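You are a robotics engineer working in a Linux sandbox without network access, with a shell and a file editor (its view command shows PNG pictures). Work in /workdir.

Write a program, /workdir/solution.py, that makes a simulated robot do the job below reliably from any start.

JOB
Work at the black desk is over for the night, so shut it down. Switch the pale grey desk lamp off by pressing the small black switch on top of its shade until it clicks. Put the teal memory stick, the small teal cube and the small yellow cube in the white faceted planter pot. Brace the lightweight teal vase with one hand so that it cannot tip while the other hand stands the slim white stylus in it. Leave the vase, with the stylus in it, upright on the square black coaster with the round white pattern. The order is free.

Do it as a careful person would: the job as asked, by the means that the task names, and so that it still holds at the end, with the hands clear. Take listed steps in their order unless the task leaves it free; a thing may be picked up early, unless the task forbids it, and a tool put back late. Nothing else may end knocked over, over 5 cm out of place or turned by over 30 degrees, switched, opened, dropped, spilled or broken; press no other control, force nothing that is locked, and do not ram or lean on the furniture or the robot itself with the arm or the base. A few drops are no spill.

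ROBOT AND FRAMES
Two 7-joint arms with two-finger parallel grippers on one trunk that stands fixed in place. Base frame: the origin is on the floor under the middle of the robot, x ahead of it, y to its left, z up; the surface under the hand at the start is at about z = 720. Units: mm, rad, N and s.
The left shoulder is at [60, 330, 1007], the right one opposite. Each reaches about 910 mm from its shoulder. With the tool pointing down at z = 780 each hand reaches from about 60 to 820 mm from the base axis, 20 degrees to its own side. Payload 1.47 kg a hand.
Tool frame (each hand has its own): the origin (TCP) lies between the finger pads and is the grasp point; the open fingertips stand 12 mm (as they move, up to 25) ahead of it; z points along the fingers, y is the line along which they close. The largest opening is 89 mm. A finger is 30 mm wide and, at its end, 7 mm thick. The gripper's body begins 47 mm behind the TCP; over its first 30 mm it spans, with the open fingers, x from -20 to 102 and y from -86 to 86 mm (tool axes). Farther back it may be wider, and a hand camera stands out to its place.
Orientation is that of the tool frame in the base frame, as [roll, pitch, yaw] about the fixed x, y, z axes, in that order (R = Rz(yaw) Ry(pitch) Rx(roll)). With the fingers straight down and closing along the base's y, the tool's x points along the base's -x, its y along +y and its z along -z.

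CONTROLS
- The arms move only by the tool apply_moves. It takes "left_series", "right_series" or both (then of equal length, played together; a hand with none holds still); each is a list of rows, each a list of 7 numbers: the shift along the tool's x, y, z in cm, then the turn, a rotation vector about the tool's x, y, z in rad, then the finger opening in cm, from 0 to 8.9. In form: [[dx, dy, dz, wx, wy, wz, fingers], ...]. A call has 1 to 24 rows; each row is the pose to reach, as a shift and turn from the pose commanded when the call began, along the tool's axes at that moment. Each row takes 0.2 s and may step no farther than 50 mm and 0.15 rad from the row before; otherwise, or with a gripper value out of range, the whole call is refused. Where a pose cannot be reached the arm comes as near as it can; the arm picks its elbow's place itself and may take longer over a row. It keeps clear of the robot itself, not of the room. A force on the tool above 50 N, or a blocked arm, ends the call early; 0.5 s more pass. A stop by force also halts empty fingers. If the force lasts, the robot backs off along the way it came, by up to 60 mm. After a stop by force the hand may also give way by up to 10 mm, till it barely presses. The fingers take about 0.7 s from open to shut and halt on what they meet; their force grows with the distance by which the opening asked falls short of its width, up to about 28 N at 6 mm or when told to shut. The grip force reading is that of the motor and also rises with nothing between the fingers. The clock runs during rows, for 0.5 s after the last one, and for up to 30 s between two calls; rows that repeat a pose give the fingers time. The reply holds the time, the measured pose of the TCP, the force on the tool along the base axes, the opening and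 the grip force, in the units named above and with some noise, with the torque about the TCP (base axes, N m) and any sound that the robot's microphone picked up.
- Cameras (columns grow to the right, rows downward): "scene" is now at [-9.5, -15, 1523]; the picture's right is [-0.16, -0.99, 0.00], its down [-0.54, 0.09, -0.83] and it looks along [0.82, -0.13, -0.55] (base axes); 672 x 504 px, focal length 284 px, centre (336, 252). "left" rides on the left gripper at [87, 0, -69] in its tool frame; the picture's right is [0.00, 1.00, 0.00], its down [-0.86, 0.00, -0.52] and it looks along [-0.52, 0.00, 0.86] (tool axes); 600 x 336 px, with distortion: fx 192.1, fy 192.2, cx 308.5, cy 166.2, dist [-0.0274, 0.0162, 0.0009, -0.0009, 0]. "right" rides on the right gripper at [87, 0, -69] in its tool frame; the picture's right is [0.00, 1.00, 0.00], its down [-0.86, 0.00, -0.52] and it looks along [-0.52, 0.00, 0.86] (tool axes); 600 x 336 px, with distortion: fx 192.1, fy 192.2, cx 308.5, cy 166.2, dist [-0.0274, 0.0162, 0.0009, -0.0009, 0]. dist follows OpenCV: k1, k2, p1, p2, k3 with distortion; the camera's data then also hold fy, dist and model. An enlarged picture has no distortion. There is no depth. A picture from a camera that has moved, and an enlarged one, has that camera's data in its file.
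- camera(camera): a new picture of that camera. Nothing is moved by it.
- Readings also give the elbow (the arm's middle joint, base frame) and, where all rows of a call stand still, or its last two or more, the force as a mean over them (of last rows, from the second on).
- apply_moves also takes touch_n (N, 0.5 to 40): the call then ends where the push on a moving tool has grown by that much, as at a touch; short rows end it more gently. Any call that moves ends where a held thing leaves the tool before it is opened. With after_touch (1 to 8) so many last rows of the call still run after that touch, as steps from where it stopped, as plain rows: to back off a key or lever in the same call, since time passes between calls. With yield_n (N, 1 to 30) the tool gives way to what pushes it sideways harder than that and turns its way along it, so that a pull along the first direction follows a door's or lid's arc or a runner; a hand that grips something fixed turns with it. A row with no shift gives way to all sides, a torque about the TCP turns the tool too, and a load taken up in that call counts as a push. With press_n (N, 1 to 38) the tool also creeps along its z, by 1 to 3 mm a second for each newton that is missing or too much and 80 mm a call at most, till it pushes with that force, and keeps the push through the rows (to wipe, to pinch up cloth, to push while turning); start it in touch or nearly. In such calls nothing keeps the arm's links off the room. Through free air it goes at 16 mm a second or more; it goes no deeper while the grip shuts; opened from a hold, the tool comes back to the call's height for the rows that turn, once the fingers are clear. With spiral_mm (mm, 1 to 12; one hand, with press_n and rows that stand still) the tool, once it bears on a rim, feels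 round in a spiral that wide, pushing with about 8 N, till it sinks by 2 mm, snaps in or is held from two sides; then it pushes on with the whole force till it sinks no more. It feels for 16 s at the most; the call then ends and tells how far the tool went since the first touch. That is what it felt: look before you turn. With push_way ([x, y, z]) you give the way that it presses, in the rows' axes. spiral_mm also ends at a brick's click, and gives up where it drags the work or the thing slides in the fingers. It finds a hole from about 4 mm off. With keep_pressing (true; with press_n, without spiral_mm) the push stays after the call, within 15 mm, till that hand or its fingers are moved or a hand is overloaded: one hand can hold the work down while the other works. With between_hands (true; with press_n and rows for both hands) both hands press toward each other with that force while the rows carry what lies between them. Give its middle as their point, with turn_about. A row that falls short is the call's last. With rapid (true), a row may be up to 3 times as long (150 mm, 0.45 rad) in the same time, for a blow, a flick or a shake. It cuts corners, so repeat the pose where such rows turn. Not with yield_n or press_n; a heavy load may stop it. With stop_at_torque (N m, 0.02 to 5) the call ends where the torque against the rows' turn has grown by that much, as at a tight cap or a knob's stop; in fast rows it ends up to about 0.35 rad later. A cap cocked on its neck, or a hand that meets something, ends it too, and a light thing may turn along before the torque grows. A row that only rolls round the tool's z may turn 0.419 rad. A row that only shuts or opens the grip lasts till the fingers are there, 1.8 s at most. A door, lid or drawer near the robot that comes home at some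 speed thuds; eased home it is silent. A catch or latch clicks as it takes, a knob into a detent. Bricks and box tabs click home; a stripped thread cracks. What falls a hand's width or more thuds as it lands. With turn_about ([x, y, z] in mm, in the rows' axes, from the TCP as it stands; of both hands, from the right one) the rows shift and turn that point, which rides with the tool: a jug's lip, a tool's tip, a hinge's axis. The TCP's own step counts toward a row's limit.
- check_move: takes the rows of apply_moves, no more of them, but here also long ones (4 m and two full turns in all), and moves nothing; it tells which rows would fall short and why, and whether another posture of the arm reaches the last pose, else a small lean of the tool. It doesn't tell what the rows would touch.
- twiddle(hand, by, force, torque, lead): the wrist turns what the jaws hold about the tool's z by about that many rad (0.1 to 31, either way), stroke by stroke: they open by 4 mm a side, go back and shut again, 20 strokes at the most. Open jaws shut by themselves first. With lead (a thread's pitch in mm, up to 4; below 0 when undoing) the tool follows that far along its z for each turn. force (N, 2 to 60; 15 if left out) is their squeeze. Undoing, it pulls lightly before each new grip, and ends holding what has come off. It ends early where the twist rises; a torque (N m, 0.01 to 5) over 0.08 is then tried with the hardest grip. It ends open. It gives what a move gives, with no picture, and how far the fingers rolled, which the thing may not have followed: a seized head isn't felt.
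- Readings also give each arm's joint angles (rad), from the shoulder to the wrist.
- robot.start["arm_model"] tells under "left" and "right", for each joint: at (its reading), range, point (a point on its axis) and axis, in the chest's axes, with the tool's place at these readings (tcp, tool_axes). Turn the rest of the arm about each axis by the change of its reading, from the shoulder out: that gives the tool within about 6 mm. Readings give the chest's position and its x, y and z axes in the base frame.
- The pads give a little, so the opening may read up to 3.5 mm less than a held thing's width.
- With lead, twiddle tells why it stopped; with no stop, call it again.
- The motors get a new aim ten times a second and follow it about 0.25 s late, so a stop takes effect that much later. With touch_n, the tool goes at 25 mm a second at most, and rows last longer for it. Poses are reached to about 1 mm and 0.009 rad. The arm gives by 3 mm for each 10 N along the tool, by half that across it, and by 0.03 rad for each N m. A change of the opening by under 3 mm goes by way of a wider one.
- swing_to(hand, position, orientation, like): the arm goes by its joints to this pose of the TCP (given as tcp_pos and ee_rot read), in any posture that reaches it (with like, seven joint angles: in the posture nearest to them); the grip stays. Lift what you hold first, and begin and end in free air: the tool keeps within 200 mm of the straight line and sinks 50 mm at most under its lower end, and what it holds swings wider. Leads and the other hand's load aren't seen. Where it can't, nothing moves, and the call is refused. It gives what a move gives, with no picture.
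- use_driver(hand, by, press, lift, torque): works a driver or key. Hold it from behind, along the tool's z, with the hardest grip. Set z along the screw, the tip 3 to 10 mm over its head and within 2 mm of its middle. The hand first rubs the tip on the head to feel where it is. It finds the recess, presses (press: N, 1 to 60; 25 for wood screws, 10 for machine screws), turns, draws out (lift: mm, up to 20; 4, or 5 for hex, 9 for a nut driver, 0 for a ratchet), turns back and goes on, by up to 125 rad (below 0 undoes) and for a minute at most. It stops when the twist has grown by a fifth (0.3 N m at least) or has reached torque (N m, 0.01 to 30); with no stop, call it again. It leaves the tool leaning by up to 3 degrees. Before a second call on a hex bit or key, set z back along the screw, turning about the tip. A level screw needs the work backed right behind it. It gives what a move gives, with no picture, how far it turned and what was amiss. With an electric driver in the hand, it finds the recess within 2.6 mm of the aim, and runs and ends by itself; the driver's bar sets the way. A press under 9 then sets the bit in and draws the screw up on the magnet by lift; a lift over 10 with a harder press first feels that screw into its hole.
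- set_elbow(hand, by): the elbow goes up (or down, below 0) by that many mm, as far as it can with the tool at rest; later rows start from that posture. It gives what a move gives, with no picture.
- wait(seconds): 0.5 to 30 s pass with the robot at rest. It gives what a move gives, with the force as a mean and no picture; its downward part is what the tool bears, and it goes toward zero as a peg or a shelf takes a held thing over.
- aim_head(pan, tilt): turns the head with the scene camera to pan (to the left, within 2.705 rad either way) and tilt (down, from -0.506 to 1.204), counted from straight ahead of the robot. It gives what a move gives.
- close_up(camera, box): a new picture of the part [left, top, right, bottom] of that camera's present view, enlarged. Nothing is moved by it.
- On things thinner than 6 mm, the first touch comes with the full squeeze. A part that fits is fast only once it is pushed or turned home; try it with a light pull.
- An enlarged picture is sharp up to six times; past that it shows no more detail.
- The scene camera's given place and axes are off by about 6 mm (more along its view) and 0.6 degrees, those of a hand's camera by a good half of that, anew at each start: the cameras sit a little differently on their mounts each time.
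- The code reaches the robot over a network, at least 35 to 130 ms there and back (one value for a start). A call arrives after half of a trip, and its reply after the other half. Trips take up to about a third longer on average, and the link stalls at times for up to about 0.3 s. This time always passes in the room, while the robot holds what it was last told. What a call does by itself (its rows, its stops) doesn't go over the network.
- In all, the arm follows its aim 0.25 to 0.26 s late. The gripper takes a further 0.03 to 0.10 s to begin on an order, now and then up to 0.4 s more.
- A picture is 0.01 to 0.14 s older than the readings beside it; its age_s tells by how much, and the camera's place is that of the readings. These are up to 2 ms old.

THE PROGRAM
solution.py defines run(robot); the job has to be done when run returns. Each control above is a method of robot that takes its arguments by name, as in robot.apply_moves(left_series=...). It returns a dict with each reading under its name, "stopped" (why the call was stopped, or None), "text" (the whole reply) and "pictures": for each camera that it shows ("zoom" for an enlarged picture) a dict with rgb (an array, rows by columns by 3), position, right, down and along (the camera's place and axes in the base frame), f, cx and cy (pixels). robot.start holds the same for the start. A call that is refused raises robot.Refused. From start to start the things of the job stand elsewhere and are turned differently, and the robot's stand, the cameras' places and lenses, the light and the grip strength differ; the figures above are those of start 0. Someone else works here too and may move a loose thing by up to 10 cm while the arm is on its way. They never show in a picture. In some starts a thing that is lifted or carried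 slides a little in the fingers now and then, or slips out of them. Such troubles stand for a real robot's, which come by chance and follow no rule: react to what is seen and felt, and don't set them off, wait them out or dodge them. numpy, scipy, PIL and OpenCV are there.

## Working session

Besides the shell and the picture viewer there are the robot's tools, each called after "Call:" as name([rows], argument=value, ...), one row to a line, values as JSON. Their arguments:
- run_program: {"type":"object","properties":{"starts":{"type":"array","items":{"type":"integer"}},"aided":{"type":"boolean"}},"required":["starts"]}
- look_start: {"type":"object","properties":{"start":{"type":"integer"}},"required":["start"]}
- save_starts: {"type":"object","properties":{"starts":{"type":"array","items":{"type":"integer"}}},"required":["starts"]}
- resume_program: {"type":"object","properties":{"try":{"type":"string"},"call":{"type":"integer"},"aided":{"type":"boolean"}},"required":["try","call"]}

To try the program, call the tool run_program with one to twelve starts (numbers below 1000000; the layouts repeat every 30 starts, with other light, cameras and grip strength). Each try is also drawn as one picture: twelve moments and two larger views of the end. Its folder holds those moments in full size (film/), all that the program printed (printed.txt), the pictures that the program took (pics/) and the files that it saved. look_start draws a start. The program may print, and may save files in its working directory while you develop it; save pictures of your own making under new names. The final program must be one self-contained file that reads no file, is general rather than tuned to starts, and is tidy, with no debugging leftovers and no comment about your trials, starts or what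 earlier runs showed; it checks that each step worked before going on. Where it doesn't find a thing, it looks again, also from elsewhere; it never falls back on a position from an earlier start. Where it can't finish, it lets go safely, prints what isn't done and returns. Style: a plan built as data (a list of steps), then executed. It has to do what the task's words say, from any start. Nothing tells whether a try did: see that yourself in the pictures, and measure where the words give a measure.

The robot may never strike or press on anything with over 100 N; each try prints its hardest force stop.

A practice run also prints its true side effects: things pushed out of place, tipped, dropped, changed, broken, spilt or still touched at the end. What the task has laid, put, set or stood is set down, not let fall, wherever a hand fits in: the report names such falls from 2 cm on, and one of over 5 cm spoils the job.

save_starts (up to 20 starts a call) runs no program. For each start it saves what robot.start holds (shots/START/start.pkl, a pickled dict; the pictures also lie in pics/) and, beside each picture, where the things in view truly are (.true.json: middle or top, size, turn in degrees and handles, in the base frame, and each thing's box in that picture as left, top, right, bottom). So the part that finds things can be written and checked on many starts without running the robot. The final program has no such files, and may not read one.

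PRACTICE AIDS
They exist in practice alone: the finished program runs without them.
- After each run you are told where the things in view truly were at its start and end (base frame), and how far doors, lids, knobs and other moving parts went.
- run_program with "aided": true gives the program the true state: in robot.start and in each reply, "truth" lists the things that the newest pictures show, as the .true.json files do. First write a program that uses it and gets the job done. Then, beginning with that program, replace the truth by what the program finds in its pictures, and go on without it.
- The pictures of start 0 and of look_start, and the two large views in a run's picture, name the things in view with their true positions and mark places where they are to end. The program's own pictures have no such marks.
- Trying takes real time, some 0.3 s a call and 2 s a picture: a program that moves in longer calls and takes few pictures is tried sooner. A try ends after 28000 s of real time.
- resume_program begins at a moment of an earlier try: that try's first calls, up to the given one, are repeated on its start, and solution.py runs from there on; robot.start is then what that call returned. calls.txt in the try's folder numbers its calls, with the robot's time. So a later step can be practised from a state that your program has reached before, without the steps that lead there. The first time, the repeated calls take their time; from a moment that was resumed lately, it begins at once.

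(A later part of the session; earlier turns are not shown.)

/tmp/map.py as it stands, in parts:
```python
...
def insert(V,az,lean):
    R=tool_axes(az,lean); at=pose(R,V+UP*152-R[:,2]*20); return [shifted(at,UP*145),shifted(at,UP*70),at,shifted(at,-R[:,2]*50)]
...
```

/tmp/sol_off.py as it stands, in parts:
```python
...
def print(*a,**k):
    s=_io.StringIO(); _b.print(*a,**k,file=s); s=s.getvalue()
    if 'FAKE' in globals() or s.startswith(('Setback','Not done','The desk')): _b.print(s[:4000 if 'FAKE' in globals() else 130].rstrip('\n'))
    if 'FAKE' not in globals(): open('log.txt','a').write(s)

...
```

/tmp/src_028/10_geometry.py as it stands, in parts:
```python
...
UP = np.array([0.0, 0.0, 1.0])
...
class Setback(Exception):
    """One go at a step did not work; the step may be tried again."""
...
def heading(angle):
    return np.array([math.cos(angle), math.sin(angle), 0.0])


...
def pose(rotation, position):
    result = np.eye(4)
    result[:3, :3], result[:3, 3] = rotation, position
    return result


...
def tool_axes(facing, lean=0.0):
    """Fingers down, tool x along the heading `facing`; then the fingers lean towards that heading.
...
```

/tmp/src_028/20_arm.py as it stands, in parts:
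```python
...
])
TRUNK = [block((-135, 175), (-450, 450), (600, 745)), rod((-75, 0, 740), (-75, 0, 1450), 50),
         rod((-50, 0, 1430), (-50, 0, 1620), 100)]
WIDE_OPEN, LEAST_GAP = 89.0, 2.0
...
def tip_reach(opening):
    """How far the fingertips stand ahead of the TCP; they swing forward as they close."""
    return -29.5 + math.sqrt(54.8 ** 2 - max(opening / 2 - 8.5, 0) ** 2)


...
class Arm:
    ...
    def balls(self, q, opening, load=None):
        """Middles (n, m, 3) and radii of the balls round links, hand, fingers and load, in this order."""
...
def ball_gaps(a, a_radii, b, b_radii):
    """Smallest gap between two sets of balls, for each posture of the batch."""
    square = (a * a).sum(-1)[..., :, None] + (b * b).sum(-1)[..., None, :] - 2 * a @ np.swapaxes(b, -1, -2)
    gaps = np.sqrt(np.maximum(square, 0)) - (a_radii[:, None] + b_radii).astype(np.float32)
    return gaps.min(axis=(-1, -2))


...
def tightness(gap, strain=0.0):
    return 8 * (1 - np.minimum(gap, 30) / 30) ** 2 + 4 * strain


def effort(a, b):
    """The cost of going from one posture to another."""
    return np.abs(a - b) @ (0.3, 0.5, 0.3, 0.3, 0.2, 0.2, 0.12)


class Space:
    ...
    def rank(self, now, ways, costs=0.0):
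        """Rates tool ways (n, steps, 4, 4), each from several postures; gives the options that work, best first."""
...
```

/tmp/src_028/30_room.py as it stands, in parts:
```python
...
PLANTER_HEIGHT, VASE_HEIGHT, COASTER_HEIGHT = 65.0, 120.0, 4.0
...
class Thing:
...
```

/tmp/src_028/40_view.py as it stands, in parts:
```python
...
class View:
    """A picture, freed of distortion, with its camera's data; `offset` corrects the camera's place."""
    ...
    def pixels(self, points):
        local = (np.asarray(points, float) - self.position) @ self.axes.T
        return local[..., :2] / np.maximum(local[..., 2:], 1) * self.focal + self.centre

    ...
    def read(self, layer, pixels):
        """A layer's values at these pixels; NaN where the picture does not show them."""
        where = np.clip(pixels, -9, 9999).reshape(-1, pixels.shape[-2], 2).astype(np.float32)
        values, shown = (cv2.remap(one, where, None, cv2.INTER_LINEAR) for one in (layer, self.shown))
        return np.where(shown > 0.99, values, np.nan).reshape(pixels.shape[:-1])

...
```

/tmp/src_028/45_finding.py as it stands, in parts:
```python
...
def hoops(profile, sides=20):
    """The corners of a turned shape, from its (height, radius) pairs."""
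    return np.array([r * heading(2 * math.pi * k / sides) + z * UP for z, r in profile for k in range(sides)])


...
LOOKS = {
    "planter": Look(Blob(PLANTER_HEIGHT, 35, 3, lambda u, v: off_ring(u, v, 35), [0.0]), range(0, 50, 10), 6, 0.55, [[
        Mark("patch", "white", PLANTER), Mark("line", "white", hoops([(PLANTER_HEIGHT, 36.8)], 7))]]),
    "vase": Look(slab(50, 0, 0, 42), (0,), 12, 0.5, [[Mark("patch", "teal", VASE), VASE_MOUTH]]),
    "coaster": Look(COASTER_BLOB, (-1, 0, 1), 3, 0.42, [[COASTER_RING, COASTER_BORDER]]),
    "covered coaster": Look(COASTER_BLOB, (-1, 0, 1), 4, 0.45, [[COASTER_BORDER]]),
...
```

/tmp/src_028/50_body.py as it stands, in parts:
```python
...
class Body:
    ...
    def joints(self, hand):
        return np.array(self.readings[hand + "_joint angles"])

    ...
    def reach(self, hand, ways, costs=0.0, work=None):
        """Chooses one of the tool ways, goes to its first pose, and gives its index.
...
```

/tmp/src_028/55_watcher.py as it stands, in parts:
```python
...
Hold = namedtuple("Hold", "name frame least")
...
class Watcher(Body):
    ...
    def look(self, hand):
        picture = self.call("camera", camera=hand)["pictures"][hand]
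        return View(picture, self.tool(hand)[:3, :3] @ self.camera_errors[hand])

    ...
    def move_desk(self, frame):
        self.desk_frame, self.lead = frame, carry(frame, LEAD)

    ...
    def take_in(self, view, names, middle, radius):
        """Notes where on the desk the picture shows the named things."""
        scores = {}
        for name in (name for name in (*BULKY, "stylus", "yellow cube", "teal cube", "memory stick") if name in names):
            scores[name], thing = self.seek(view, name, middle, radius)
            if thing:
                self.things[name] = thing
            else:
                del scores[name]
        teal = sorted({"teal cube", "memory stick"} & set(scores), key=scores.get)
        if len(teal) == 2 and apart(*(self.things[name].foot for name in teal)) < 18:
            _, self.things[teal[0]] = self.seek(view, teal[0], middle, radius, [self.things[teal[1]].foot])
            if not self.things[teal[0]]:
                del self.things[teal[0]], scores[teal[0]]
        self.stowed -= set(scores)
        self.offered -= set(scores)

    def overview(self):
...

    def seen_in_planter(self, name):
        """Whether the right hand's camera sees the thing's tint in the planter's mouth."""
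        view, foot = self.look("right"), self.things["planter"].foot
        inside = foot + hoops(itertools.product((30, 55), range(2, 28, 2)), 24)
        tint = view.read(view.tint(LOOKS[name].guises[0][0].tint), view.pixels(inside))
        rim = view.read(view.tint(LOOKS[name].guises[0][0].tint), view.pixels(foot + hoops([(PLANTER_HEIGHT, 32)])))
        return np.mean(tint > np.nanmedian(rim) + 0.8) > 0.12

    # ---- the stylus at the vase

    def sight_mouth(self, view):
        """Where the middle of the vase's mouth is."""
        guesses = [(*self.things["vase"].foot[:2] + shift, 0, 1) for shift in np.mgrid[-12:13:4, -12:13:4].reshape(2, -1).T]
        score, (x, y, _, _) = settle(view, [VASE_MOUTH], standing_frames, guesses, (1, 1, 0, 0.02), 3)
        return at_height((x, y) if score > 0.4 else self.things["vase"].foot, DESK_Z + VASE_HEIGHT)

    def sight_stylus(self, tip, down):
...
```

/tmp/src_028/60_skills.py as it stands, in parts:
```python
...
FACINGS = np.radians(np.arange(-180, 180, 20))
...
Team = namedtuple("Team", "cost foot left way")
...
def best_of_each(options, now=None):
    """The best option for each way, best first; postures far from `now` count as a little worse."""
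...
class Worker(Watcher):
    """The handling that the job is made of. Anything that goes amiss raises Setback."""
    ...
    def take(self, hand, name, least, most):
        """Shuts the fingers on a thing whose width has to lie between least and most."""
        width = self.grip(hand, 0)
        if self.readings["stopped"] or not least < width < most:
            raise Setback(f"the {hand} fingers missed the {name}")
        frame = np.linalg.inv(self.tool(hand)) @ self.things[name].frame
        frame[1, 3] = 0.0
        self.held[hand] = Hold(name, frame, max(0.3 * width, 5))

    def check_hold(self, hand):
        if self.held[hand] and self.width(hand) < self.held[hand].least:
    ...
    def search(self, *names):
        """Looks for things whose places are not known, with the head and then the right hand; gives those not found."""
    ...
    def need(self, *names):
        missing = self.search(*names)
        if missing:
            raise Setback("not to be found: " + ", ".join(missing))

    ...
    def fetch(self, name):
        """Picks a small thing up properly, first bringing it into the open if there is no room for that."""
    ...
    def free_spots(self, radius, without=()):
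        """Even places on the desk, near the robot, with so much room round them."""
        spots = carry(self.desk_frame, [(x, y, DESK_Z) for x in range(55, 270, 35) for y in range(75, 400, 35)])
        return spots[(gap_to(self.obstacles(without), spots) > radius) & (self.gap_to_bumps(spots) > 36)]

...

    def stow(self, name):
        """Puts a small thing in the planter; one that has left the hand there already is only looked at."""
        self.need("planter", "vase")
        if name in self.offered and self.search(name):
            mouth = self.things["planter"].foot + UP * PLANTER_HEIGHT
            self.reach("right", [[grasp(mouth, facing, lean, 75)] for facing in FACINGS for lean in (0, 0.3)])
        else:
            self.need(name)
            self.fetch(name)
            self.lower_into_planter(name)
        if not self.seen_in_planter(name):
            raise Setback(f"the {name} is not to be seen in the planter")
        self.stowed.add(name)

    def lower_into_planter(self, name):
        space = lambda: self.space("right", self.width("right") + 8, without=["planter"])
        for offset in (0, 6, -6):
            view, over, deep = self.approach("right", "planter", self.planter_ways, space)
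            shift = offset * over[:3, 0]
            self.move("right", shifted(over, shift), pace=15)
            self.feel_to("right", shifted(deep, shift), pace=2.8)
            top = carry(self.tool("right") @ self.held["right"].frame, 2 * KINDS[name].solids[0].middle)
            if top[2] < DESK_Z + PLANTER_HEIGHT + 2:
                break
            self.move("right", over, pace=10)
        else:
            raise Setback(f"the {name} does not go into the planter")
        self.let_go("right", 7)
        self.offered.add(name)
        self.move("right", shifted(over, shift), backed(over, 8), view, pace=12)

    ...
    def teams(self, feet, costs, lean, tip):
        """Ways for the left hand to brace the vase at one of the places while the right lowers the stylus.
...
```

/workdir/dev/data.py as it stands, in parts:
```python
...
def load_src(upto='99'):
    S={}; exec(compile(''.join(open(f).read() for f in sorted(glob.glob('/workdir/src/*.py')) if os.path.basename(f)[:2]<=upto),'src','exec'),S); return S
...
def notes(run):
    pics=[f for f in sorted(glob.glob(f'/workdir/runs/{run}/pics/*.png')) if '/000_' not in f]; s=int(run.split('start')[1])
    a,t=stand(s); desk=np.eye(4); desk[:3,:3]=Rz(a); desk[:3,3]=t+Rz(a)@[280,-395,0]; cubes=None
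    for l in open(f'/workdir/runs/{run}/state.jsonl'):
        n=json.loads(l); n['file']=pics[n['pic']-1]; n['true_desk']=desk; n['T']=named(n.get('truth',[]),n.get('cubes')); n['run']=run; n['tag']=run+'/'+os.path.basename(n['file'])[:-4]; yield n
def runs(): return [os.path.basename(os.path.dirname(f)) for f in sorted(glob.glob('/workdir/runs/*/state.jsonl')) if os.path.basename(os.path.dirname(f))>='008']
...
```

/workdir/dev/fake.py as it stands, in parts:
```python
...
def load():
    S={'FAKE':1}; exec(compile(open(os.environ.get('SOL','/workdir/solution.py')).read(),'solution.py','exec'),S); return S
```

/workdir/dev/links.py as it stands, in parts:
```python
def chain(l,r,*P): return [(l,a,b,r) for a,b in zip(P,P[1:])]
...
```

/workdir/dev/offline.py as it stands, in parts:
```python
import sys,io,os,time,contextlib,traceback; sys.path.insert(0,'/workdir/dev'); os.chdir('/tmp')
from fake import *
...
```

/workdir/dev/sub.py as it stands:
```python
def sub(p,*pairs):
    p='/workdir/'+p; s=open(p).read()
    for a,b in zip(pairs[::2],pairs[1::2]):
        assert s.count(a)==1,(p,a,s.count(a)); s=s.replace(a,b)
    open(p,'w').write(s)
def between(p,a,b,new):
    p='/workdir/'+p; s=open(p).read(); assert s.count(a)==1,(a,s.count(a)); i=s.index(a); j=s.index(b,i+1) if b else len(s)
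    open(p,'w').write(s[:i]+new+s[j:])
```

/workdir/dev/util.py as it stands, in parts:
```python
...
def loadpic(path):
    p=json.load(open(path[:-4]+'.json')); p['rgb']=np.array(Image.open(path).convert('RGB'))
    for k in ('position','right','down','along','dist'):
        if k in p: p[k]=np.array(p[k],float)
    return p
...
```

```bash
cd /workdir && cat dev/p_cmp.py; cat dev/util.py | head -50; cat dev/w10.py | head -40; python3 - <<'EOF'
import json
for l in open('/workdir/runs/029_start225/state.jsonl'):
    d=json.loads(l); print(d['what'],d['pic'],d['time'])
EOF
```

```text
# ---- perception against truth (practice only)
_TN={'memory stick':'memory stick','planter':'printed planter','vase':'printed vase','stylus':'stylus','coaster':'coaster','teal cube':'test cube','yellow cube':'test cube'}
def _err(self,thing):
    c=[t for t in self.readings.get('truth',[]) if t['name']==_TN[thing.name]]
    s=f"{thing.name} {thing.foot[:2].round().tolist()} {math.degrees(thing.yaw):.0f}"
    if not c: return s
    t=min(c,key=lambda t:apart(t['centre'],thing.foot)); d=(thing.foot-t['centre'])[:2]
    return s+f" err {d.round(1).tolist()} {math.degrees(wrapped(thing.yaw-radians(t['yaw']),2*math.pi/KINDS[thing.name].sides)):.0f}"+(' BAD' if np.linalg.norm(d)>14 else '')
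def _wrap(name,tell):
    f=getattr(Watcher,name)
    def w(self,*a,**k):
        r=f(self,*a,**k); print('    >>',name,tell(self,r,*a)); self.note(name,*[x if isinstance(x,str) else x.tolist() for x in a if isinstance(x,(str,np.ndarray))]); return r
    setattr(Watcher,name,w)
def _leadtxt(self): return 'lead y '+str((carry(np.linalg.inv(self.desk_frame),self.lead)[::8,1]-LEAD[::8,1]).round().tolist())
def _tr(self,*names): return [(t['name'],t['centre'],t.get('tilt')) for t in self.readings.get('truth',[]) if t['name'] in names]
_wrap('find_desk',lambda s,r:(s.desk_frame[:3,3].round(1),round(math.degrees(math.atan2(s.desk_frame[1,0],s.desk_frame[0,0])),1)))
_wrap('align_desk',lambda s,r,p:(p.round(1),s.desk_frame[:3,3].round(1),s.camera_errors['scene'].round(1),[t for t in s.readings.get('truth',[]) if 'switch' in t['name']]))
_wrap('calibrate',lambda s,r,h:s.camera_errors[h].round(1))
_wrap('sight_switch',lambda s,r,v:len(r))
_wrap('lamp_glow',lambda s,r:round(float(r),3))
_wrap('align_head',lambda s,r,v:s.camera_errors['scene'].round(1))
_wrap('survey',lambda s,r,v:'; '.join(_err(s,t) for t in s.things.values())+f' stowed {sorted(s.stowed)} '+_leadtxt(s))
_wrap('scan',lambda s,r,*a:'; '.join(_err(s,t) for t in s.things.values()))
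_wrap('glance',lambda s,r,h,n:(_err(s,r) if r else n+' NOT SEEN')+(' '+_leadtxt(s) if n not in BULKY else ''))
_wrap('seen_in_planter',lambda s,r,n:(r,_tr(s,_TN[n],'printed planter')))
_wrap('seek_covered_coaster',lambda s,r,v,l:'coaster' in s.things)
_wrap('seen_in_vase',lambda s,r,h:(r,_tr(s,'stylus','printed vase')))
_wrap('sight_stylus',lambda s,r,t,d:(r[0].round(1),'tip',t.round(1),r[1].round(1),'down',d.round(2),r[2].round(2),'middle',carry(s.tool('right'),r[1]-STYLUS_HALF*r[2]).round(1),_tr(s,'stylus','printed vase')))
_seek0=Watcher.seek
def _seek(self,view,name,*a,**k):
    r=_seek0(self,view,name,*a,**k); print(f'       seek {name} {r[0]:.2f}',end=''); return r
Watcher.seek=_seek
import json,pickle,numpy as np,cv2
from PIL import Image
def loadpic(path):
    p=json.load(open(path[:-4]+'.json')); p['rgb']=np.array(Image.open(path).convert('RGB'))
    for k in ('position','right','down','along','dist'):
        if k in p: p[k]=np.array(p[k],float)
    return p
def proj(p,X):
    X=np.asarray(X,float)-p['position']
    z=X@p['along']; x=X@p['right']/z; y=X@p['down']/z
    if p.get('dist') is not None:
        k1,k2,p1,p2,k3=p['dist']; r2=x*x+y*y; g=1+k1*r2+k2*r2*r2
        x,y=x*g+2*p1*x*y+p2*(r2+2*x*x),y*g+p1*(r2+2*y*y)+2*p2*x*y
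    return np.stack([p['cx']+p['f']*x,p['cy']+p.get('fy',p['f'])*y],-1)
def ray(p,u,v):
    x=(u-p['cx'])/p['f'];y=(v-p['cy'])/p.get('fy',p['f'])
    if p.get('dist') is not None:
        x,y=cv2.undistortPoints(np.array([[[x,y]]],float),np.eye(3),p['dist'])[0,0]
    d=p['along']+x*p['right']+y*p['down']; return d/np.linalg.norm(d)
def onz(p,u,v,z):
    d=ray(p,u,v); return p['position']+d*(z-p['position'][2])/d[2]
def stand(s):
    "room->base rotation and shift"
    s%=30
    if s==14: return 0.,np.array([0,-200.,0])
    T=[t for c in ('scene','right','left') for t in json.load(open(f'/workdir/shots/{s}/pics/000_{c}.true.json'))['things'] if t['name']=='masking tape roll'][0]
    a=np.radians(T['yaw']+90)
    return a,np.array(T['centre'])-Rz(a)@[525,-615,1080]
def Rz(a): return np.array([[np.cos(a),-np.sin(a),0],[np.sin(a),np.cos(a),0],[0,0,1]])
def inroom(p,s):
    a,t=stand(s); R=Rz(a).T; q=dict(p); q['position']=R@(p['position']-t)
    for k in ('right','down','along'): q[k]=R@p[k]
    return q
def ortho(p,z,x0,x1,y0,y1,res=1.,grid=100):
    X,Y=np.meshgrid(np.arange(x1,x0,-res),np.arange(y1,y0,-res),indexing='ij')
    uv=proj(p,np.stack([X,Y,X*0+z],-1)).astype(np.float32)
    im=cv2.remap(p['rgb'],uv[...,0]-.5,uv[...,1]-.5,cv2.INTER_CUBIC)
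    if grid:
        for x in range(int(np.ceil(x0/grid))*grid,x1,grid):
            r=int((x1-x)/res); cv2.line(im,(0,r),(im.shape[1],r),(255,255,0),1); cv2.putText(im,str(x),(2,r-2),0,.4,(255,255,0))
        for y in range(int(np.ceil(y0/grid))*grid,y1,grid):
            c=int((y1-y)/res); cv2.line(im,(c,0),(c,im.shape[0]),(255,255,0),1); cv2.putText(im,str(y),(c+2,12),0,.4,(255,255,0))
    return im
def tri(rays):
    A=np.zeros((3,3));b=np.zeros(3)
    for o,d in rays:
        M=np.eye(3)-np.outer(d,d);A+=M;b+=M@o
    X=np.linalg.solve(A,b)
    return X,[np.linalg.norm(np.cross(X-o,d)) for o,d in rays]
from w3 import *
# head errors: residuals after 2- and 3-parameter fits
tn=lambda name:{'memory stick':'memory stick','planter':'printed planter','vase':'printed vase','stylus':'stylus','coaster':'coaster'}.get(name,'test cube')
for run in runs():
  if run<'012': continue
  n=[n for n in notes(run) if n['what'][0]=='survey'][0]; v=View(loadpic(n['file']))
  P=[];D=[]
  for name,p in n['things'].items():
    t=min([t for t in n['truth'] if t['name']==tn(name)],key=lambda t:apart(t['centre'],p)); P.append(p[:3]); D.append(at_height(np.array(t['centre'])-p[:3],0))
  P=np.array(P);D=np.array(D); r=unit(P-v.position)
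  A=np.array([np.eye(3)-np.outer(x/x[2],UP) for x in r])[:,:2].reshape(-1,3)
  d=np.linalg.lstsq(np.vstack([A,np.eye(3)*.15]),np.r_[D[:,:2].ravel(),0,0,0],rcond=None)[0]
  f=lambda e:np.linalg.norm(e,axis=1).round().astype(int).tolist()
  print(run,'raw',f(D),'med',f(D-np.median(D,0)),'3p',f(D[:,:2]-(A@d).reshape(-1,2)),d.round(),[k[:3] for k in n['things']] if run.endswith('31') else '')
['calibrate', 'left'] 1 0.0
['calibrate', 'right'] 2 0.0
['find_desk'] 4 2.7
['sight_switch'] 5 12.3
['sight_switch'] 6 16.2
['align_desk', [750.210367386552, -196.21346353461135, 1424.1010772325476]] 6 16.2
['lamp_glow'] 7 19.7
['lamp_glow'] 8 26.9
['survey'] 9 26.9
['survey'] 10 38.8
['align_head'] 10 38.8
['glance', 'right', 'teal cube'] 11 48.3
['glance', 'right', 'planter'] 12 62.8
['seen_in_planter', 'teal cube'] 13 73.6
['survey'] 14 77.6
['glance', 'right', 'yellow cube'] 15 91.0
['glance', 'right', 'planter'] 16 108.5
['seen_in_planter', 'yellow cube'] 17 119.3
['survey'] 18 126.2
['scan', 'right'] 19 136.5
['scan', 'right'] 20 140.4
['scan', 'right'] 21 144.1
['scan', 'right'] 22 147.3
['scan', 'right'] 23 151.5
['seen_in_planter', 'yellow cube'] 24 156.3
['survey'] 25 165.4
['scan', 'right'] 26 175.0
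['scan', 'right'] 27 178.3
['scan', 'right'] 28 181.6
['scan', 'right'] 29 185.8
['glance', 'right', 'yellow cube'] 30 191.7
['survey'] 31 201.2
['glance', 'right', 'memory stick'] 32 213.5
['glance', 'right', 'planter'] 33 225.0
['seen_in_planter', 'memory stick'] 34 235.6
['survey'] 35 242.6
['glance', 'right', 'vase'] 36 263.0
['glance', 'right', 'stylus'] 37 286.3
['survey'] 38 309.0
['glance', 'right', 'vase'] 39 331.4
['glance', 'right', 'stylus'] 40 355.0
['glance', 'left', 'vase'] 41 390.6
['sight_stylus', [-141.92404384664042, 0.21182011621030214, 54.738207625598605], [-0.9782350562675974, 0.0024675799836953874, 0.2074851458253205]] 42 395.1
['seen_in_vase'] 43 410.9
['survey'] 44 425.7
['glance', 'right', 'vase'] 45 446.6
['glance', 'right', 'coaster'] 46 454.7
['seek_covered_coaster'] 48 472.0
['survey'] 48 472.0
['scan', 'right'] 49 481.4
['scan', 'right'] 50 485.5
['scan', 'right'] 51 488.6
['scan', 'right'] 52 493.0
['scan', 'right'] 53 497.4
['seek_covered_coaster'] 54 502.2
['survey'] 54 502.2
['scan', 'right'] 55 514.5
['scan', 'right'] 56 518.7
['scan', 'right'] 57 521.8
['scan', 'right'] 58 526.5
['scan', 'right'] 59 532.2
['seek_covered_coaster'] 60 537.7
['survey'] 60 537.7
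['scan', 'right'] 61 548.0
['scan', 'right'] 62 551.7
['scan', 'right'] 63 555.8
['scan', 'right'] 64 560.2
['scan', 'right'] 65 564.3
['seek_covered_coaster'] 66 569.5
['survey'] 66 569.5
['scan', 'right'] 67 580.2
['scan', 'right'] 68 583.4
['scan', 'right'] 69 587.1
['scan', 'right'] 70 591.4
['scan', 'right'] 71 595.6
['seek_covered_coaster'] 72 604.4
['survey'] 72 604.4
['scan', 'right'] 73 616.1
['scan', 'right'] 74 619.5
['scan', 'right'] 75 623.1
['scan', 'right'] 76 627.2
['scan', 'right'] 77 631.7
['seek_covered_coaster'] 78 641.8
['survey'] 78 641.8
['scan', 'right'] 79 653.6
['scan', 'right'] 80 657.2
['scan', 'right'] 81 660.2
['scan', 'right'] 82 664.9
['scan', 'right'] 83 668.8
['seek_covered_coaster'] 84 677.3
['survey'] 84 677.3
```

```bash
cd /workdir && cat dev/w3.py; cat > dev/w11.py <<'EOF'
from w3 import *
rows=[]
for run in runs():
    if run<'019' or run[:3] not in ('019','026','029'): continue
    for n in notes(run):
        w=n['what']
        if w[0]=='seen_in_planter' or w[:3]==['glance','right','planter']:
            v=View(loadpic(n['file'])); foot=np.array(n['things']['planter'][:3])
            out=[]
            for tint in ('teal','yellow'):
                mouth=foot+np.array([(x,y,PLANTER_HEIGHT) for x in range(-30,31,2) for y in range(-30,31,2) if math.hypot(x,y)<30])
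                t=v.read(v.tint(tint),v.pixels(mouth)); 
                rim=v.read(v.tint(tint),v.pixels(foot+hoops([(PLANTER_HEIGHT,32)])))
                out.append((round(float(np.mean(t>np.nanmedian(rim)+.8)),3),round(float(np.mean(t>np.nanmedian(t)+.8)),3)))
            held=n['held']['right']
            print(run,n['pic'],'after' if w[0][0]=='s' else 'before',w[1] if w[0][0]=='s' else held and held[0],out)
EOF
cd dev; python3 -W ignore w11.py > /tmp/w11.txt; for k in "before teal cube" "after teal cube" "before yellow" "after yellow" "after memory"; do echo "== $k"; grep "$k" /tmp/w11.txt | sed 's/.*\[//' | tr '\n' ' '; echo; done
```

```text
"replay the Watcher on saved pictures"
from data import *
S=load_src('55'); globals().update(S)
def watcher(n):
    s=int(n['run'].split('start')[1]); st=pickle.load(open(f'/workdir/shots/{s%30}/start.pkl','rb'))
    class R: start=st
    w=Watcher(R); w.readings.update({k:v for k,v in n.items() if k.startswith(('left','right'))}); w.move_desk(n['true_desk']); w.stowed=set(n['stowed']); w.offered=set(n['stowed'])
    w.things={k:Thing(k,v[:3],v[3]) for k,v in n['things'].items()}
    w.look=w.look_closely=lambda *a: View(loadpic(n['file'])); return w
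def err(n,name,th):
    t=n['T'].get(name); return f"{name.replace('memory ','')[:6]}({th.foot[0]-t['centre'][0]:.0f},{th.foot[1]-t['centre'][1]:.0f})" if t else name+'?'
seek0=Watcher.seek; SC=[]
def seek(self,v,name,*a):
    r=seek0(self,v,name,*a); SC.append(f"{name.replace('memory ','')[:3]}{r[0]:.2f}"+('' if r[1] else '-')); return r
Watcher.seek=seek
if __name__=='__main__':
 kinds=sys.argv[1:]
 for run in runs():
  for n in notes(run):
    k=n['what'][0]
    if k not in kinds: continue
    w=watcher(n); t0=time.time(); SC.clear(); out=''
    if k=='switch':
        l=w.sight_switch(w.look()); g=carry(n['true_desk'],SWITCH_PLACE); out=[(p+d*((g-p)@d)-g).round(1) for p,d in l]
    if k=='glow': out=w.lamp_glow()
    if k=='survey': w.survey(); out=' '.join(err(n,a,b) for a,b in w.things.items())+f' stowed {len(w.stowed)}/{len(n["stowed"])}'
    if k=='spot':
        if n['what'][2] not in w.things: continue
        old=dict(w.things); th=w.glance(*n['what'][1:]); out=(err(n,n['what'][2],th) if th else 'NONE '+n['what'][2])+' '+' '.join('moved '+err(n,a,b) for a,b in w.things.items() if b is not old[a])
    if k=='inplanter': out={a:w.seen_in_planter(a) for a in('teal cube','yellow cube')},n['what'][1]
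    if k=='invase': out=w.seen_in_vase(w.look())
    if k=='hanging':
        m,tip,down=w.sight_stylus(np.array(n['what'][1]),np.array(n['what'][2])); out=(m-n['T']['vase']['centre']).round(1),(carry(w.tool('right'),tip)-n['T']['stylus']['centre']).round(1),(tip-n['what'][1]).round(1),(down-n['what'][2]).round(3)
    print(n['tag'][4:],f'{time.time()-t0:.1f}s',out,' '.join(SC))
== before teal cube
(0.0, 0.0), (0.0, 0.0)] (0.0, 0.0), (0.0, 0.0)] (0.0, 0.0), (0.0, 0.0)] (0.0, 0.0), (0.0, 0.0)] (0.0, 0.0), (0.0, 0.0)] (0.0, 0.0), (0.0, 0.0)] (0.0, 0.0), (0.0, 0.0)] (0.0, 0.0), (0.0, 0.0)] (0.0, 0.0), (0.0, 0.0)] (0.0, 0.0), (0.0, 0.0)] (0.0, 0.0), (0.0, 0.0)] (0.0, 0.0), (0.0, 0.0)] (0.0, 0.0), (0.0, 0.0)] (0.0, 0.0), (0.0, 0.0)] (0.0, 0.0), (0.0, 0.0)] (0.0, 0.0), (0.0, 0.0)] (0.0, 0.0), (0.0, 0.0)] (0.0, 0.0), (0.0, 0.0)] (0.0, 0.0), (0.0, 0.0)] (0.0, 0.0), (0.0, 0.0)] (0.0, 0.0), (0.0, 0.0)] (0.0, 0.0), (0.0, 0.0)] (0.0, 0.0), (0.0, 0.0)] (0.0, 0.0), (0.0, 0.0)] (0.0, 0.0), (0.0, 0.0)] (0.0, 0.0), (0.0, 0.0)] (0.0, 0.0), (0.0, 0.0)] (0.0, 0.0), (0.0, 0.0)] (0.0, 0.0), (0.0, 0.0)] (0.0, 0.0), (0.0, 0.0)] (0.0, 0.0), (0.0, 0.0)] (0.0, 0.0), (0.0, 0.0)] (0.0, 0.0), (0.0, 0.0)] (0.0, 0.0), (0.0, 0.0)] (0.0, 0.0), (0.0, 0.0)] (0.0, 0.0), (0.0, 0.0)] 
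== after teal cube
(0.139, 0.141), (0.0, 0.0)] (0.059, 0.059), (0.0, 0.0)] (0.142, 0.143), (0.0, 0.0)] (0.138, 0.138), (0.0, 0.0)] (0.128, 0.128), (0.0, 0.0)] (0.103, 0.109), (0.0, 0.0)] (0.132, 0.142), (0.0, 0.0)] (0.142, 0.143), (0.0, 0.0)] (0.132, 0.133), (0.0, 0.0)] (0.138, 0.142), (0.0, 0.0)] (0.063, 0.065), (0.0, 0.0)] (0.138, 0.141), (0.0, 0.0)] (0.076, 0.076), (0.0, 0.0)] (0.133, 0.133), (0.0, 0.0)] (0.131, 0.132), (0.0, 0.0)] (0.141, 0.141), (0.0, 0.0)] (0.146, 0.146), (0.0, 0.0)] (0.136, 0.138), (0.0, 0.0)] (0.069, 0.069), (0.0, 0.0)] (0.126, 0.129), (0.0, 0.0)] (0.123, 0.125), (0.0, 0.0)] (0.145, 0.146), (0.0, 0.0)] (0.121, 0.131), (0.0, 0.0)] (0.126, 0.131), (0.0, 0.0)] (0.155, 0.146), (0.0, 0.0)] (0.126, 0.129), (0.0, 0.0)] (0.136, 0.135), (0.0, 0.0)] (0.131, 0.138), (0.0, 0.0)] (0.139, 0.139), (0.0, 0.0)] (0.136, 0.136), (0.0, 0.0)] (0.123, 0.128), (0.0, 0.0)] (0.123, 0.131), (0.0, 0.0)] (0.125, 0.125), (0.0, 0.0)] (0.123, 0.128), (0.0, 0.0)] (0.146, 0.146), (0.0, 0.0)] (0.148, 0.152), (0.0, 0.0)] 
== before yellow
(0.135, 0.133), (0.0, 0.0)] (0.131, 0.131), (0.0, 0.0)] (0.141, 0.143), (0.0, 0.0)] (0.136, 0.141), (0.0, 0.0)] (0.138, 0.142), (0.0, 0.0)] (0.139, 0.139), (0.0, 0.0)] (0.126, 0.131), (0.0, 0.0)] (0.09, 0.092), (0.0, 0.0)] (0.113, 0.119), (0.0, 0.0)] (0.141, 0.142), (0.0, 0.0)] (0.122, 0.132), (0.0, 0.0)] (0.131, 0.135), (0.0, 0.0)] (0.08, 0.082), (0.0, 0.0)] (0.142, 0.143), (0.0, 0.0)] (0.075, 0.075), (0.0, 0.0)] (0.139, 0.136), (0.0, 0.0)] (0.121, 0.121), (0.0, 0.0)] (0.135, 0.135), (0.0, 0.0)] (0.133, 0.136), (0.0, 0.0)] (0.141, 0.141), (0.0, 0.0)] (0.063, 0.065), (0.0, 0.0)] (0.118, 0.121), (0.0, 0.0)] (0.122, 0.129), (0.0, 0.0)] (0.145, 0.146), (0.0, 0.0)] (0.09, 0.093), (0.0, 0.0)] (0.122, 0.133), (0.0, 0.0)] (0.056, 0.059), (0.0, 0.0)] (0.132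, 0.132), (0.0, 0.0)] (0.106, 0.109), (0.0, 0.0)] (0.139, 0.145), (0.0, 0.0)] (0.133, 0.133), (0.0, 0.0)] (0.131, 0.131), (0.0, 0.0)] (0.118, 0.125), (0.0, 0.0)] (0.136, 0.136), (0.0, 0.0)] (0.125, 0.125), (0.0, 0.0)] (0.119, 0.122), (0.0, 0.0)] (0.145, 0.143), (0.0, 0.0)] (0.109, 0.116), (0.0, 0.0)] 
== after yellow
(0.004, 0.006), (0.168, 0.154)] (0.126, 0.136), (0.103, 0.093)] (0.141, 0.142), (0.112, 0.099)] (0.014, 0.016), (0.171, 0.165)] (0.003, 0.004), (0.181, 0.151)] (0.0, 0.0), (0.207, 0.198)] (0.016, 0.022), (0.194, 0.166)] (0.0, 0.0), (0.199, 0.162)] (0.0, 0.001), (0.178, 0.149)] (0.0, 0.0), (0.194, 0.161)] (0.0, 0.0), (0.103, 0.092)] (0.019, 0.024), (0.218, 0.185)] (0.016, 0.022), (0.209, 0.209)] (0.019, 0.019), (0.158, 0.128)] (0.001, 0.006), (0.168, 0.145)] (0.049, 0.049), (0.197, 0.191)] (0.003, 0.009), (0.192, 0.161)] (0.01, 0.013), (0.162, 0.146)] (0.0, 0.0), (0.23, 0.22)] (0.116, 0.122), (0.106, 0.09)] (0.029, 0.03), (0.146, 0.123)] (0.009, 0.011), (0.168, 0.159)] (0.003, 0.004), (0.207, 0.198)] (0.017, 0.02), (0.194, 0.159)] (0.006, 0.006), (0.095, 0.093)] (0.013, 0.016), (0.188, 0.188)] (0.017, 0.019), (0.169, 0.161)] (0.026, 0.027), (0.189, 0.172)] (0.033, 0.032), (0.188, 0.164)] (0.009, 0.009), (0.178, 0.169)] (0.016, 0.02), (0.175, 0.154)] (0.001, 0.007), (0.182, 0.151)] (0.013, 0.014), (0.164, 0.158)] (0.0, 0.0), (0.161, 0.139)] (0.142, 0.142), (0.075, 0.077)] (0.154, 0.155), (0.043, 0.043)] (0.1, 0.108), (0.014, 0.013)] (0.135, 0.135), (0.076, 0.056)] 
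== after memory
(0.238, 0.237), (0.011, 0.01)] (0.247, 0.253), (0.022, 0.023)] (0.195, 0.191), (0.03, 0.022)] (0.247, 0.248), (0.016, 0.014)] (0.195, 0.199), (0.022, 0.011)] (0.039, 0.042), (0.161, 0.156)] (0.231, 0.247), (0.03, 0.017)] (0.237, 0.237), (0.036, 0.022)] (0.214, 0.224), (0.033, 0.022)] (0.231, 0.234), (0.024, 0.014)] (0.27, 0.271), (0.039, 0.032)] (0.258, 0.258), (0.029, 0.024)] (0.11, 0.112), (0.145, 0.145)] (0.128, 0.131), (0.154, 0.136)] (0.224, 0.228), (0.019, 0.011)] (0.241, 0.242), (0.029, 0.029)] (0.232, 0.237), (0.019, 0.011)] (0.241, 0.242), (0.023, 0.019)] (0.042, 0.044), (0.224, 0.217)] (0.192, 0.199), (0.01, 0.007)] (0.126, 0.131), (0.09, 0.09)] (0.251, 0.253), (0.039, 0.042)] (0.205, 0.208), (0.057, 0.055)] (0.222, 0.23), (0.022, 0.013)] (0.24, 0.24), (0.047, 0.047)] (0.228, 0.237), (0.029, 0.022)] (0.218, 0.218), (0.02, 0.003)] (0.231, 0.234), (0.047, 0.037)] (0.264, 0.264), (0.022, 0.02)] (0.238, 0.237), (0.022, 0.022)] (0.244, 0.255), (0.02, 0.01)] (0.211, 0.215), (0.02, 0.011)] (0.221, 0.221), (0.022, 0.019)] (0.222, 0.225), (0.001, 0.001)] (0.248, 0.251), (0.047, 0.049)] (0.202, 0.205), (0.003, 0.003)] 
```

```bash
cd /workdir && cat > /tmp/e.py <<'EOF'
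import sys; sys.path.insert(0,'/workdir/dev')
from sub import *
between('src/55_watcher.py','    def seen_in_planter(self, name):','    # ---- the stylus at the vase','''    def seen_in_planter(self, name):
        """Whether the right hand's camera sees the thing's tint in the planter's mouth."""
        view, foot = self.look("right"), self.things["planter"].foot
        mouth, rim = (view.read(view.tint(LOOKS[name].guises[0][0].tint), view.pixels(foot + UP * PLANTER_HEIGHT + points))
                      for points in (hoops([(0, 30 * math.sqrt(k / 16)) for k in range(1, 16)], 48), hoops([(0, 34)])))
        return np.mean(mouth > np.nanmedian(rim) + 0.8) > 0.01

''')
sub('src/55_watcher.py','''        self.stowed -= set(scores)
        self.offered -= set(scores)
''','''        self.stowed -= set(scores)
        self.offered -= set(scores) & {"stylus"}
''')
P='src/60_skills.py'
between(P,'    def stow(self, name):','    def lower_into_planter','''    def stow(self, name):
        """Puts a small thing in the planter; one that has left the hand there already is only looked at."""
        self.need("planter", "vase")
        on_desk = name not in self.offered or not self.search(name)
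        if on_desk:
            self.need(name)
            self.fetch(name)
            self.lower_into_planter(name)
        if not (on_desk and self.seen_in_planter(name)):
            self.peer_into_planter()
            if not self.seen_in_planter(name):
                raise Setback(f"the {name} is not to be seen in the planter")
        self.stowed.add(name)

    def peer_into_planter(self):
        """Takes the right hand's camera to where it sees the whole floor of the planter."""
        eye = self.things["planter"].foot + UP * (PLANTER_HEIGHT + 160)
        views = [(tool_axes(facing, lean), eye - 20 * heading(facing)) for facing in FACINGS for lean in (-0.3, 0)]
        self.reach("right", [[pose(axes, place - axes @ HAND_CAMERA)] for axes, place in views])

''')
sub(P,'''        self.held[hand] = Hold(name, frame, max(0.3 * width, 5))
''','''        self.held[hand] = Hold(name, frame, max(0.3 * width, 5))
        self.offered.discard(name)
''')
sub('src/20_arm.py','''TRUNK = [''','''HAND_CAMERA = np.array([87.0, 0.0, -69.0])
TRUNK = [''')
EOF
python3 /tmp/e.py; sed -i 's/^            out=\[\]/            out=[]; W=watcher({**n,"true_desk":np.array(n["desk"])}); print("NEW",w[0][0],w[-1],n["held"]["right"] and n["held"]["right"][0],W.seen_in_planter("teal cube"),W.seen_in_planter("yellow cube"))/' dev/w11.py; cd dev; python3 -W ignore w11.py | grep NEW | sort | uniq -c
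```

```text
     19 NEW g planter memory stick False True
      1 NEW g planter memory stick True False
     18 NEW g planter memory stick True True
     36 NEW g planter teal cube False False
     38 NEW g planter yellow cube True False
      3 NEW s memory stick None True False
     33 NEW s memory stick None True True
     36 NEW s teal cube None True False
     19 NEW s yellow cube None False True
     19 NEW s yellow cube None True True
```

```bash
cd /workdir && cat > /tmp/e.py <<'EOF'
import sys; sys.path.insert(0,'/workdir/dev')
from sub import *
sub('src/55_watcher.py','''        self.offered -= set(scores) & {"stylus"}
''','''        if "stylus" in scores:
            self.offered.discard("stylus")
''')
EOF
python3 /tmp/e.py; cat dev/data.py; cat > dev/w12.py <<'EOF'
from data import *
S=load_src('60'); globals().update(S)
def worker(n,s):
    st=pickle.load(open(f'/workdir/shots/{s%30}/start.pkl','rb'))
    class R: start=st
    w=Worker(R); w.readings.update({k:v for k,v in n.items() if k.startswith(('left','right'))}); w.move_desk(np.array(n['desk'])); w.stowed=set(n['stowed']); w.offered=set(n['stowed'])
    w.things={k:Thing(k,v[:3],v[3]) for k,v in n['things'].items()}; w.lead=w.lead+(0,-5,0)
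    return w
if __name__=='__main__':
  N=[json.loads(l) for l in open('/workdir/runs/029_start225/state.jsonl')]
  n=[n for n in N if n['pic']==37][0]; w=worker(n,225); print(n['things'])
  for foot in (w.things['vase'].foot,np.array([440.,-160,720]),np.array([475.,-234,720])):
   for aside in (61,55,49):
    for l in (-12,0,-20):
        lean=radians(l); tip=tool_axes(0,lean).T@(-83-aside,0,0)+(0,0,tip_reach(9))
        try: t=w.teams([foot],[0.],math.pi/2+lean,tip); print(foot,aside,l,[round(float(x.cost),1) for x in t[:6]])
        except NoRoom as e: print(foot,aside,l,e)
EOF
cd dev; python3 -W ignore w12.py
```

```text
"the saved pictures with truth"
import sys,os,glob,time; sys.path.insert(0,'/workdir/dev')
from util import *
def load_src(upto='99'):
    S={}; exec(compile(''.join(open(f).read() for f in sorted(glob.glob('/workdir/src/*.py')) if os.path.basename(f)[:2]<=upto),'src','exec'),S); return S
TN={'memory stick':'memory stick','printed planter':'planter','printed vase':'vase','stylus':'stylus','coaster':'coaster'}
def named(truth,cubes):
    out={TN[t['name']]:t for t in truth if t['name'] in TN}; c=[t for t in truth if t['name']=='test cube']
    if len(c)==2 and cubes: out.update(zip(cubes,c))
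    return out
def notes(run):
    pics=[f for f in sorted(glob.glob(f'/workdir/runs/{run}/pics/*.png')) if '/000_' not in f]; s=int(run.split('start')[1])
    a,t=stand(s); desk=np.eye(4); desk[:3,:3]=Rz(a); desk[:3,3]=t+Rz(a)@[280,-395,0]; cubes=None
    for l in open(f'/workdir/runs/{run}/state.jsonl'):
        n=json.loads(l); n['file']=pics[n['pic']-1]; n['true_desk']=desk; n['T']=named(n.get('truth',[]),n.get('cubes')); n['run']=run; n['tag']=run+'/'+os.path.basename(n['file'])[:-4]; yield n
def runs(): return [os.path.basename(os.path.dirname(f)) for f in sorted(glob.glob('/workdir/runs/*/state.jsonl')) if os.path.basename(os.path.dirname(f))>='008']
def draw(S,view,marks,frame,im,col=(255,0,255),k=1):
    for m in marks:
        on,_=S['outlines'](view.pixels(S['carry'](frame,m.corners))[None],48)
        for p in on[0]: cv2.circle(im,tuple(np.clip((p+.5)*k-.5,-999,9999).round().astype(int)),0 if k<3 else 1,col,-1)
def tool_of(n,h):
    from scipy.spatial.transform import Rotation
    T=np.eye(4); T[:3,:3]=Rotation.from_euler('xyz',n[h+'_ee_rot']).as_matrix(); T[:3,3]=n[h+'_tcp_pos']; return T
{'vase': [442.5557558109721, -164.11936210998059, 720.0, 0.0], 'planter': [524.219968199799, -74.84907472542193, 720.0, -0.08152173913043478], 'coaster': [609.344968199799, -242.66157472542193, 720.0, 1.496277065698672], 'stylus': [347.15746819979904, -192.53657472542193, 720.0, 1.01529430037534]}
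[ 442.55575581 -164.11936211  720.        ] 61 -12 [4.1, 6.6, 7.7, 15.3]
[ 442.55575581 -164.11936211  720.        ] 61 0 [3.7]
[ 442.55575581 -164.11936211  720.        ] 61 -20 [4.6, 5.0, 9.6, 10.2]
[ 442.55575581 -164.11936211  720.        ] 55 -12 [6.6, 7.9, 12.4, 25.0]
[ 442.55575581 -164.11936211  720.        ] 55 0 [7.7]
[ 442.55575581 -164.11936211  720.        ] 55 -20 [5.6, 5.8, 7.0, 10.0, 13.3]
[ 442.55575581 -164.11936211  720.        ] 49 -12 [4.5, 9.9]
[ 442.55575581 -164.11936211  720.        ] 49 0 [4.7]
[ 442.55575581 -164.11936211  720.        ] 49 -20 [5.4, 6.5, 15.6]
[ 440. -160.  720.] 61 -12 [4.1, 5.4, 8.1, 10.9]
[ 440. -160.  720.] 61 0 [4.9, 22.9]
[ 440. -160.  720.] 61 -20 [3.7, 5.4, 6.0, 9.0, 9.7]
[ 440. -160.  720.] 55 -12 [5.7, 11.3, 15.6]
[ 440. -160.  720.] 55 0 [17.3]
[ 440. -160.  720.] 55 -20 [4.7, 5.4, 5.6, 9.9, 10.3]
[ 440. -160.  720.] 49 -12 [5.6, 12.2]
[ 440. -160.  720.] 49 0 the hands have no room to work together at the vase
[ 440. -160.  720.] 49 -20 [6.2, 6.7, 9.5, 11.0, 17.1]
[ 475. -234.  720.] 61 -12 [13.3, 14.0]
[ 475. -234.  720.] 61 0 the hands have no room to work together at the vase
[ 475. -234.  720.] 61 -20 [1.8, 8.6, 9.2, 10.1, 13.4]
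[ 475. -234.  720.] 55 -12 [14.1]
[ 475. -234.  720.] 55 0 the hands have no room to work together at the vase
[ 475. -234.  720.] 55 -20 [2.3, 10.4, 11.8, 13.2]
[ 475. -234.  720.] 49 -12 [16.9, 18.3]
[ 475. -234.  720.] 49 0 [24.4]
[ 475. -234.  720.] 49 -20 [6.1, 13.7, 23.6]
```

```bash
cd /workdir/dev && cat > w13.py <<'EOF'
from w12 import *
N=[json.loads(l) for l in open('/workdir/runs/029_start225/state.jsonl')]
n=[n for n in N if n['pic']==37][0]; w=worker(n,225)
b0=S['best_of_each']
def few(options,now=None):
    if now is not None: options=[o._replace(cost=o.cost+0.25*effort(o.postures[0],now)) for o in options]
    out=[]; by={}
    for o in sorted(options,key=cost_of):
        if all(np.abs(o.postures[0]-p).max()>0.5 for p in by.setdefault(o.index,[])) and len(by[o.index])<3: by[o.index].append(o.postures[0]); out.append(o)
    return out
for f in (b0,few):
  S['best_of_each']=f
  for foot in (np.array([438.4,-162.2,720]),np.array([475.,-234,720])):
    for l in (-12,0):
        lean=radians(l); tip=tool_axes(0,lean).T@(-83-61,0,0)+(0,0,tip_reach(9)); r=[]; t0=time.time()
        for k in range(8):
            try: t=w.teams([foot],[0.],math.pi/2+lean,tip); r.append((round(float(t[0].cost),1),len(t)))
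            except NoRoom as e: r.append(None)
        print(f.__name__,foot,l,r,round((time.time()-t0)/8,2))
EOF
python3 -W ignore w13.py
```

```text
best_of_each [ 438.4 -162.2  720. ] -12 [(4.1, 4), (2.8, 3), (4.8, 3), (5.3, 4), (2.9, 3), (4.9, 3), (4.3, 3), (3.2, 3)] 0.62
best_of_each [ 438.4 -162.2  720. ] 0 [(21.3, 1), (9.5, 2), (4.8, 2), (9.1, 1), (17.1, 1), (19.5, 1), (3.7, 3), (5.0, 2)] 0.56
best_of_each [ 475. -234.  720.] -12 [(10.4, 2), (13.4, 2), (13.3, 2), (13.3, 2), (13.8, 2), (12.4, 3), (13.6, 2), (13.3, 2)] 0.59
best_of_each [ 475. -234.  720.] 0 [(9.6, 3), (14.7, 2), (15.7, 1), (10.9, 1), (18.9, 2), (21.6, 1), None, (8.9, 1)] 0.57
few [ 438.4 -162.2  720. ] -12 [(4.9, 3), (5.5, 4), (1.8, 5), (5.0, 3), (4.6, 3), (7.3, 3), (2.5, 4), (2.0, 5)] 0.8
few [ 438.4 -162.2  720. ] 0 [(23.2, 1), (2.4, 2), (3.5, 1), (2.3, 2), (19.5, 1), (8.5, 3), (25.0, 1), (20.0, 1)] 1.04
few [ 475. -234.  720.] -12 [(5.0, 3), (4.9, 5), (1.9, 4), (4.9, 4), (3.9, 4), (4.9, 4), (10.1, 4), (1.9, 3)] 1.13
few [ 475. -234.  720.] 0 [(3.7, 2), (5.3, 3), (9.1, 2), (2.8, 2), (22.0, 1), None, None, (22.3, 1)] 1.14
```

```bash
cd /workdir && head -20 src/10_geometry.py && cat > /tmp/e.py <<'EOF'
import sys; sys.path.insert(0,'/workdir/dev')
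from sub import *
P='src/60_skills.py'
between(P,'def best_of_each(','class Worker(','''def best_of_each(options, now=None, count=1):
    """So many unlike options for each way, best first; postures far from `now` count as a little worse."""
    if now is not None:
        options = [option._replace(cost=option.cost + 0.25 * effort(option.postures[0], now)) for option in options]
    best = {}
    for option in sorted(options, key=cost_of):
        kept = best.setdefault(option.index, [])
        if len(kept) < count and all(np.abs(option.postures[0] - other.postures[0]).max() > 0.35 for other in kept):
            kept.append(option)
    return sorted(itertools.chain(*best.values()), key=cost_of)


''')
between(P,'''        options = [best_of_each(spaces[hand]''','''        if not teams:''','''        lefts, rights = (best_of_each(spaces[hand].rank(self.joints(hand), np.concatenate(ways[hand])), self.joints(hand), 4)
                         for hand in ("left", "right"))
        left_balls = [self.arms["left"].balls(left.postures[[0, 1, 1, 1]], WIDE_OPEN) for left in lefts]
        right_balls = [self.arms["right"].balls(right.postures, 30.0) for right in rights]
        pairs, teams = [], {}
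        for (a, left), (b, right) in itertools.product(enumerate(lefts), enumerate(rights)):
            (place, i), (right_place, j) = divmod(left.index, ways["left"].shape[1]), divmod(right.index, len(FACINGS))
            if place == right_place and abs(ways["right"][place, j, 0, :3, 1] @ ways["left"][place, i, 0, :3, 2]) > 0.55:
                pairs.append((Team(costs[place] + left.cost + right.cost, feet[place], left, ways["right"][place, j]), a, b))
        for team, a, b in sorted(pairs, key=lambda pair: pair[0].cost)[:2000]:
            gap, right = ball_gaps(*left_balls[a], *right_balls[b]).min(), rights[b]
            squeeze = team.left.cost + right.cost + tightness(gap)
            team = team._replace(cost=team.cost + tightness(gap) + max(squeeze - 5, 0))
            if gap > LEAST_GAP and (right.index not in teams or team.cost < teams[right.index].cost):
                teams[right.index] = team
''')
EOF
python3 /tmp/e.py; cd dev; sed -i 's/for f in (b0,few)/for f in (b0,)/' w13.py; cat >> w13.py <<'EOF'
feet=w.free_spots(62,without=['vase']); lean=radians(-12); tip=tool_axes(0,lean).T@(-83-61,0,0)+(0,0,tip_reach(9))
for k in range(3):
    t0=time.time(); t=w.teams(feet,np.zeros(len(feet)),math.pi/2+lean,tip); print(len(feet),round(time.time()-t0,1),[(round(float(x.cost),1),x.foot[:2].round().tolist()) for x in t[:5]])
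EOF
python3 -W ignore w13.py
```

```text
"""Shuts the black desk down for the night.

The lamp is switched off, the memory stick and both cubes go into the planter, the stylus is stood in the vase while
the left hand braces that, and the vase is left on the coaster. Everything is found in the pictures by fitting its
outline, and the arms are routed round a model of the furniture. PLAN, at the end, lists the steps.
Units are mm and rad; poses are 4 x 4 matrices in the base frame.
"""
import contextlib
import copy
import itertools
import math
import operator
from collections import namedtuple
from math import radians

import cv2
import numpy as np
from scipy import ndimage, optimize, spatial
from scipy.spatial.transform import Rotation

best_of_each [ 438.4 -162.2  720. ] -12 [(2.7, 5), (2.2, 5), (1.7, 4), (2.8, 5), (1.5, 5), (2.6, 5), (1.6, 5), (3.2, 4)] 0.63
best_of_each [ 438.4 -162.2  720. ] 0 [(21.3, 1), (3.6, 3), (3.6, 3), (9.1, 1), (2.6, 2), (3.6, 2), (2.9, 3), (3.6, 2)] 0.57
best_of_each [ 475. -234.  720.] -12 [(1.9, 4), (1.9, 4), (3.3, 4), (3.0, 4), (2.0, 4), (10.2, 5), (4.9, 4), (2.1, 3)] 0.6
best_of_each [ 475. -234.  720.] 0 [(9.6, 3), (2.6, 3), (5.0, 2), (3.1, 2), (2.4, 3), (2.4, 2), (8.1, 2), (5.1, 2)] 0.57
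15 1.3 [(0.8, [335.0, 46.0]), (0.9, [370.0, -59.0]), (1.1, [405.0, -59.0]), (1.2, [405.0, 46.0]), (1.3, [370.0, -59.0])]
15 1.5 [(0.9, [370.0, -59.0]), (0.9, [335.0, 46.0]), (1.1, [335.0, 46.0]), (1.1, [440.0, 46.0]), (1.1, [370.0, 46.0])]
15 1.3 [(0.9, [370.0, -59.0]), (0.9, [335.0, 46.0]), (1.2, [405.0, -59.0]), (1.2, [405.0, 46.0]), (1.5, [405.0, -59.0])]
```

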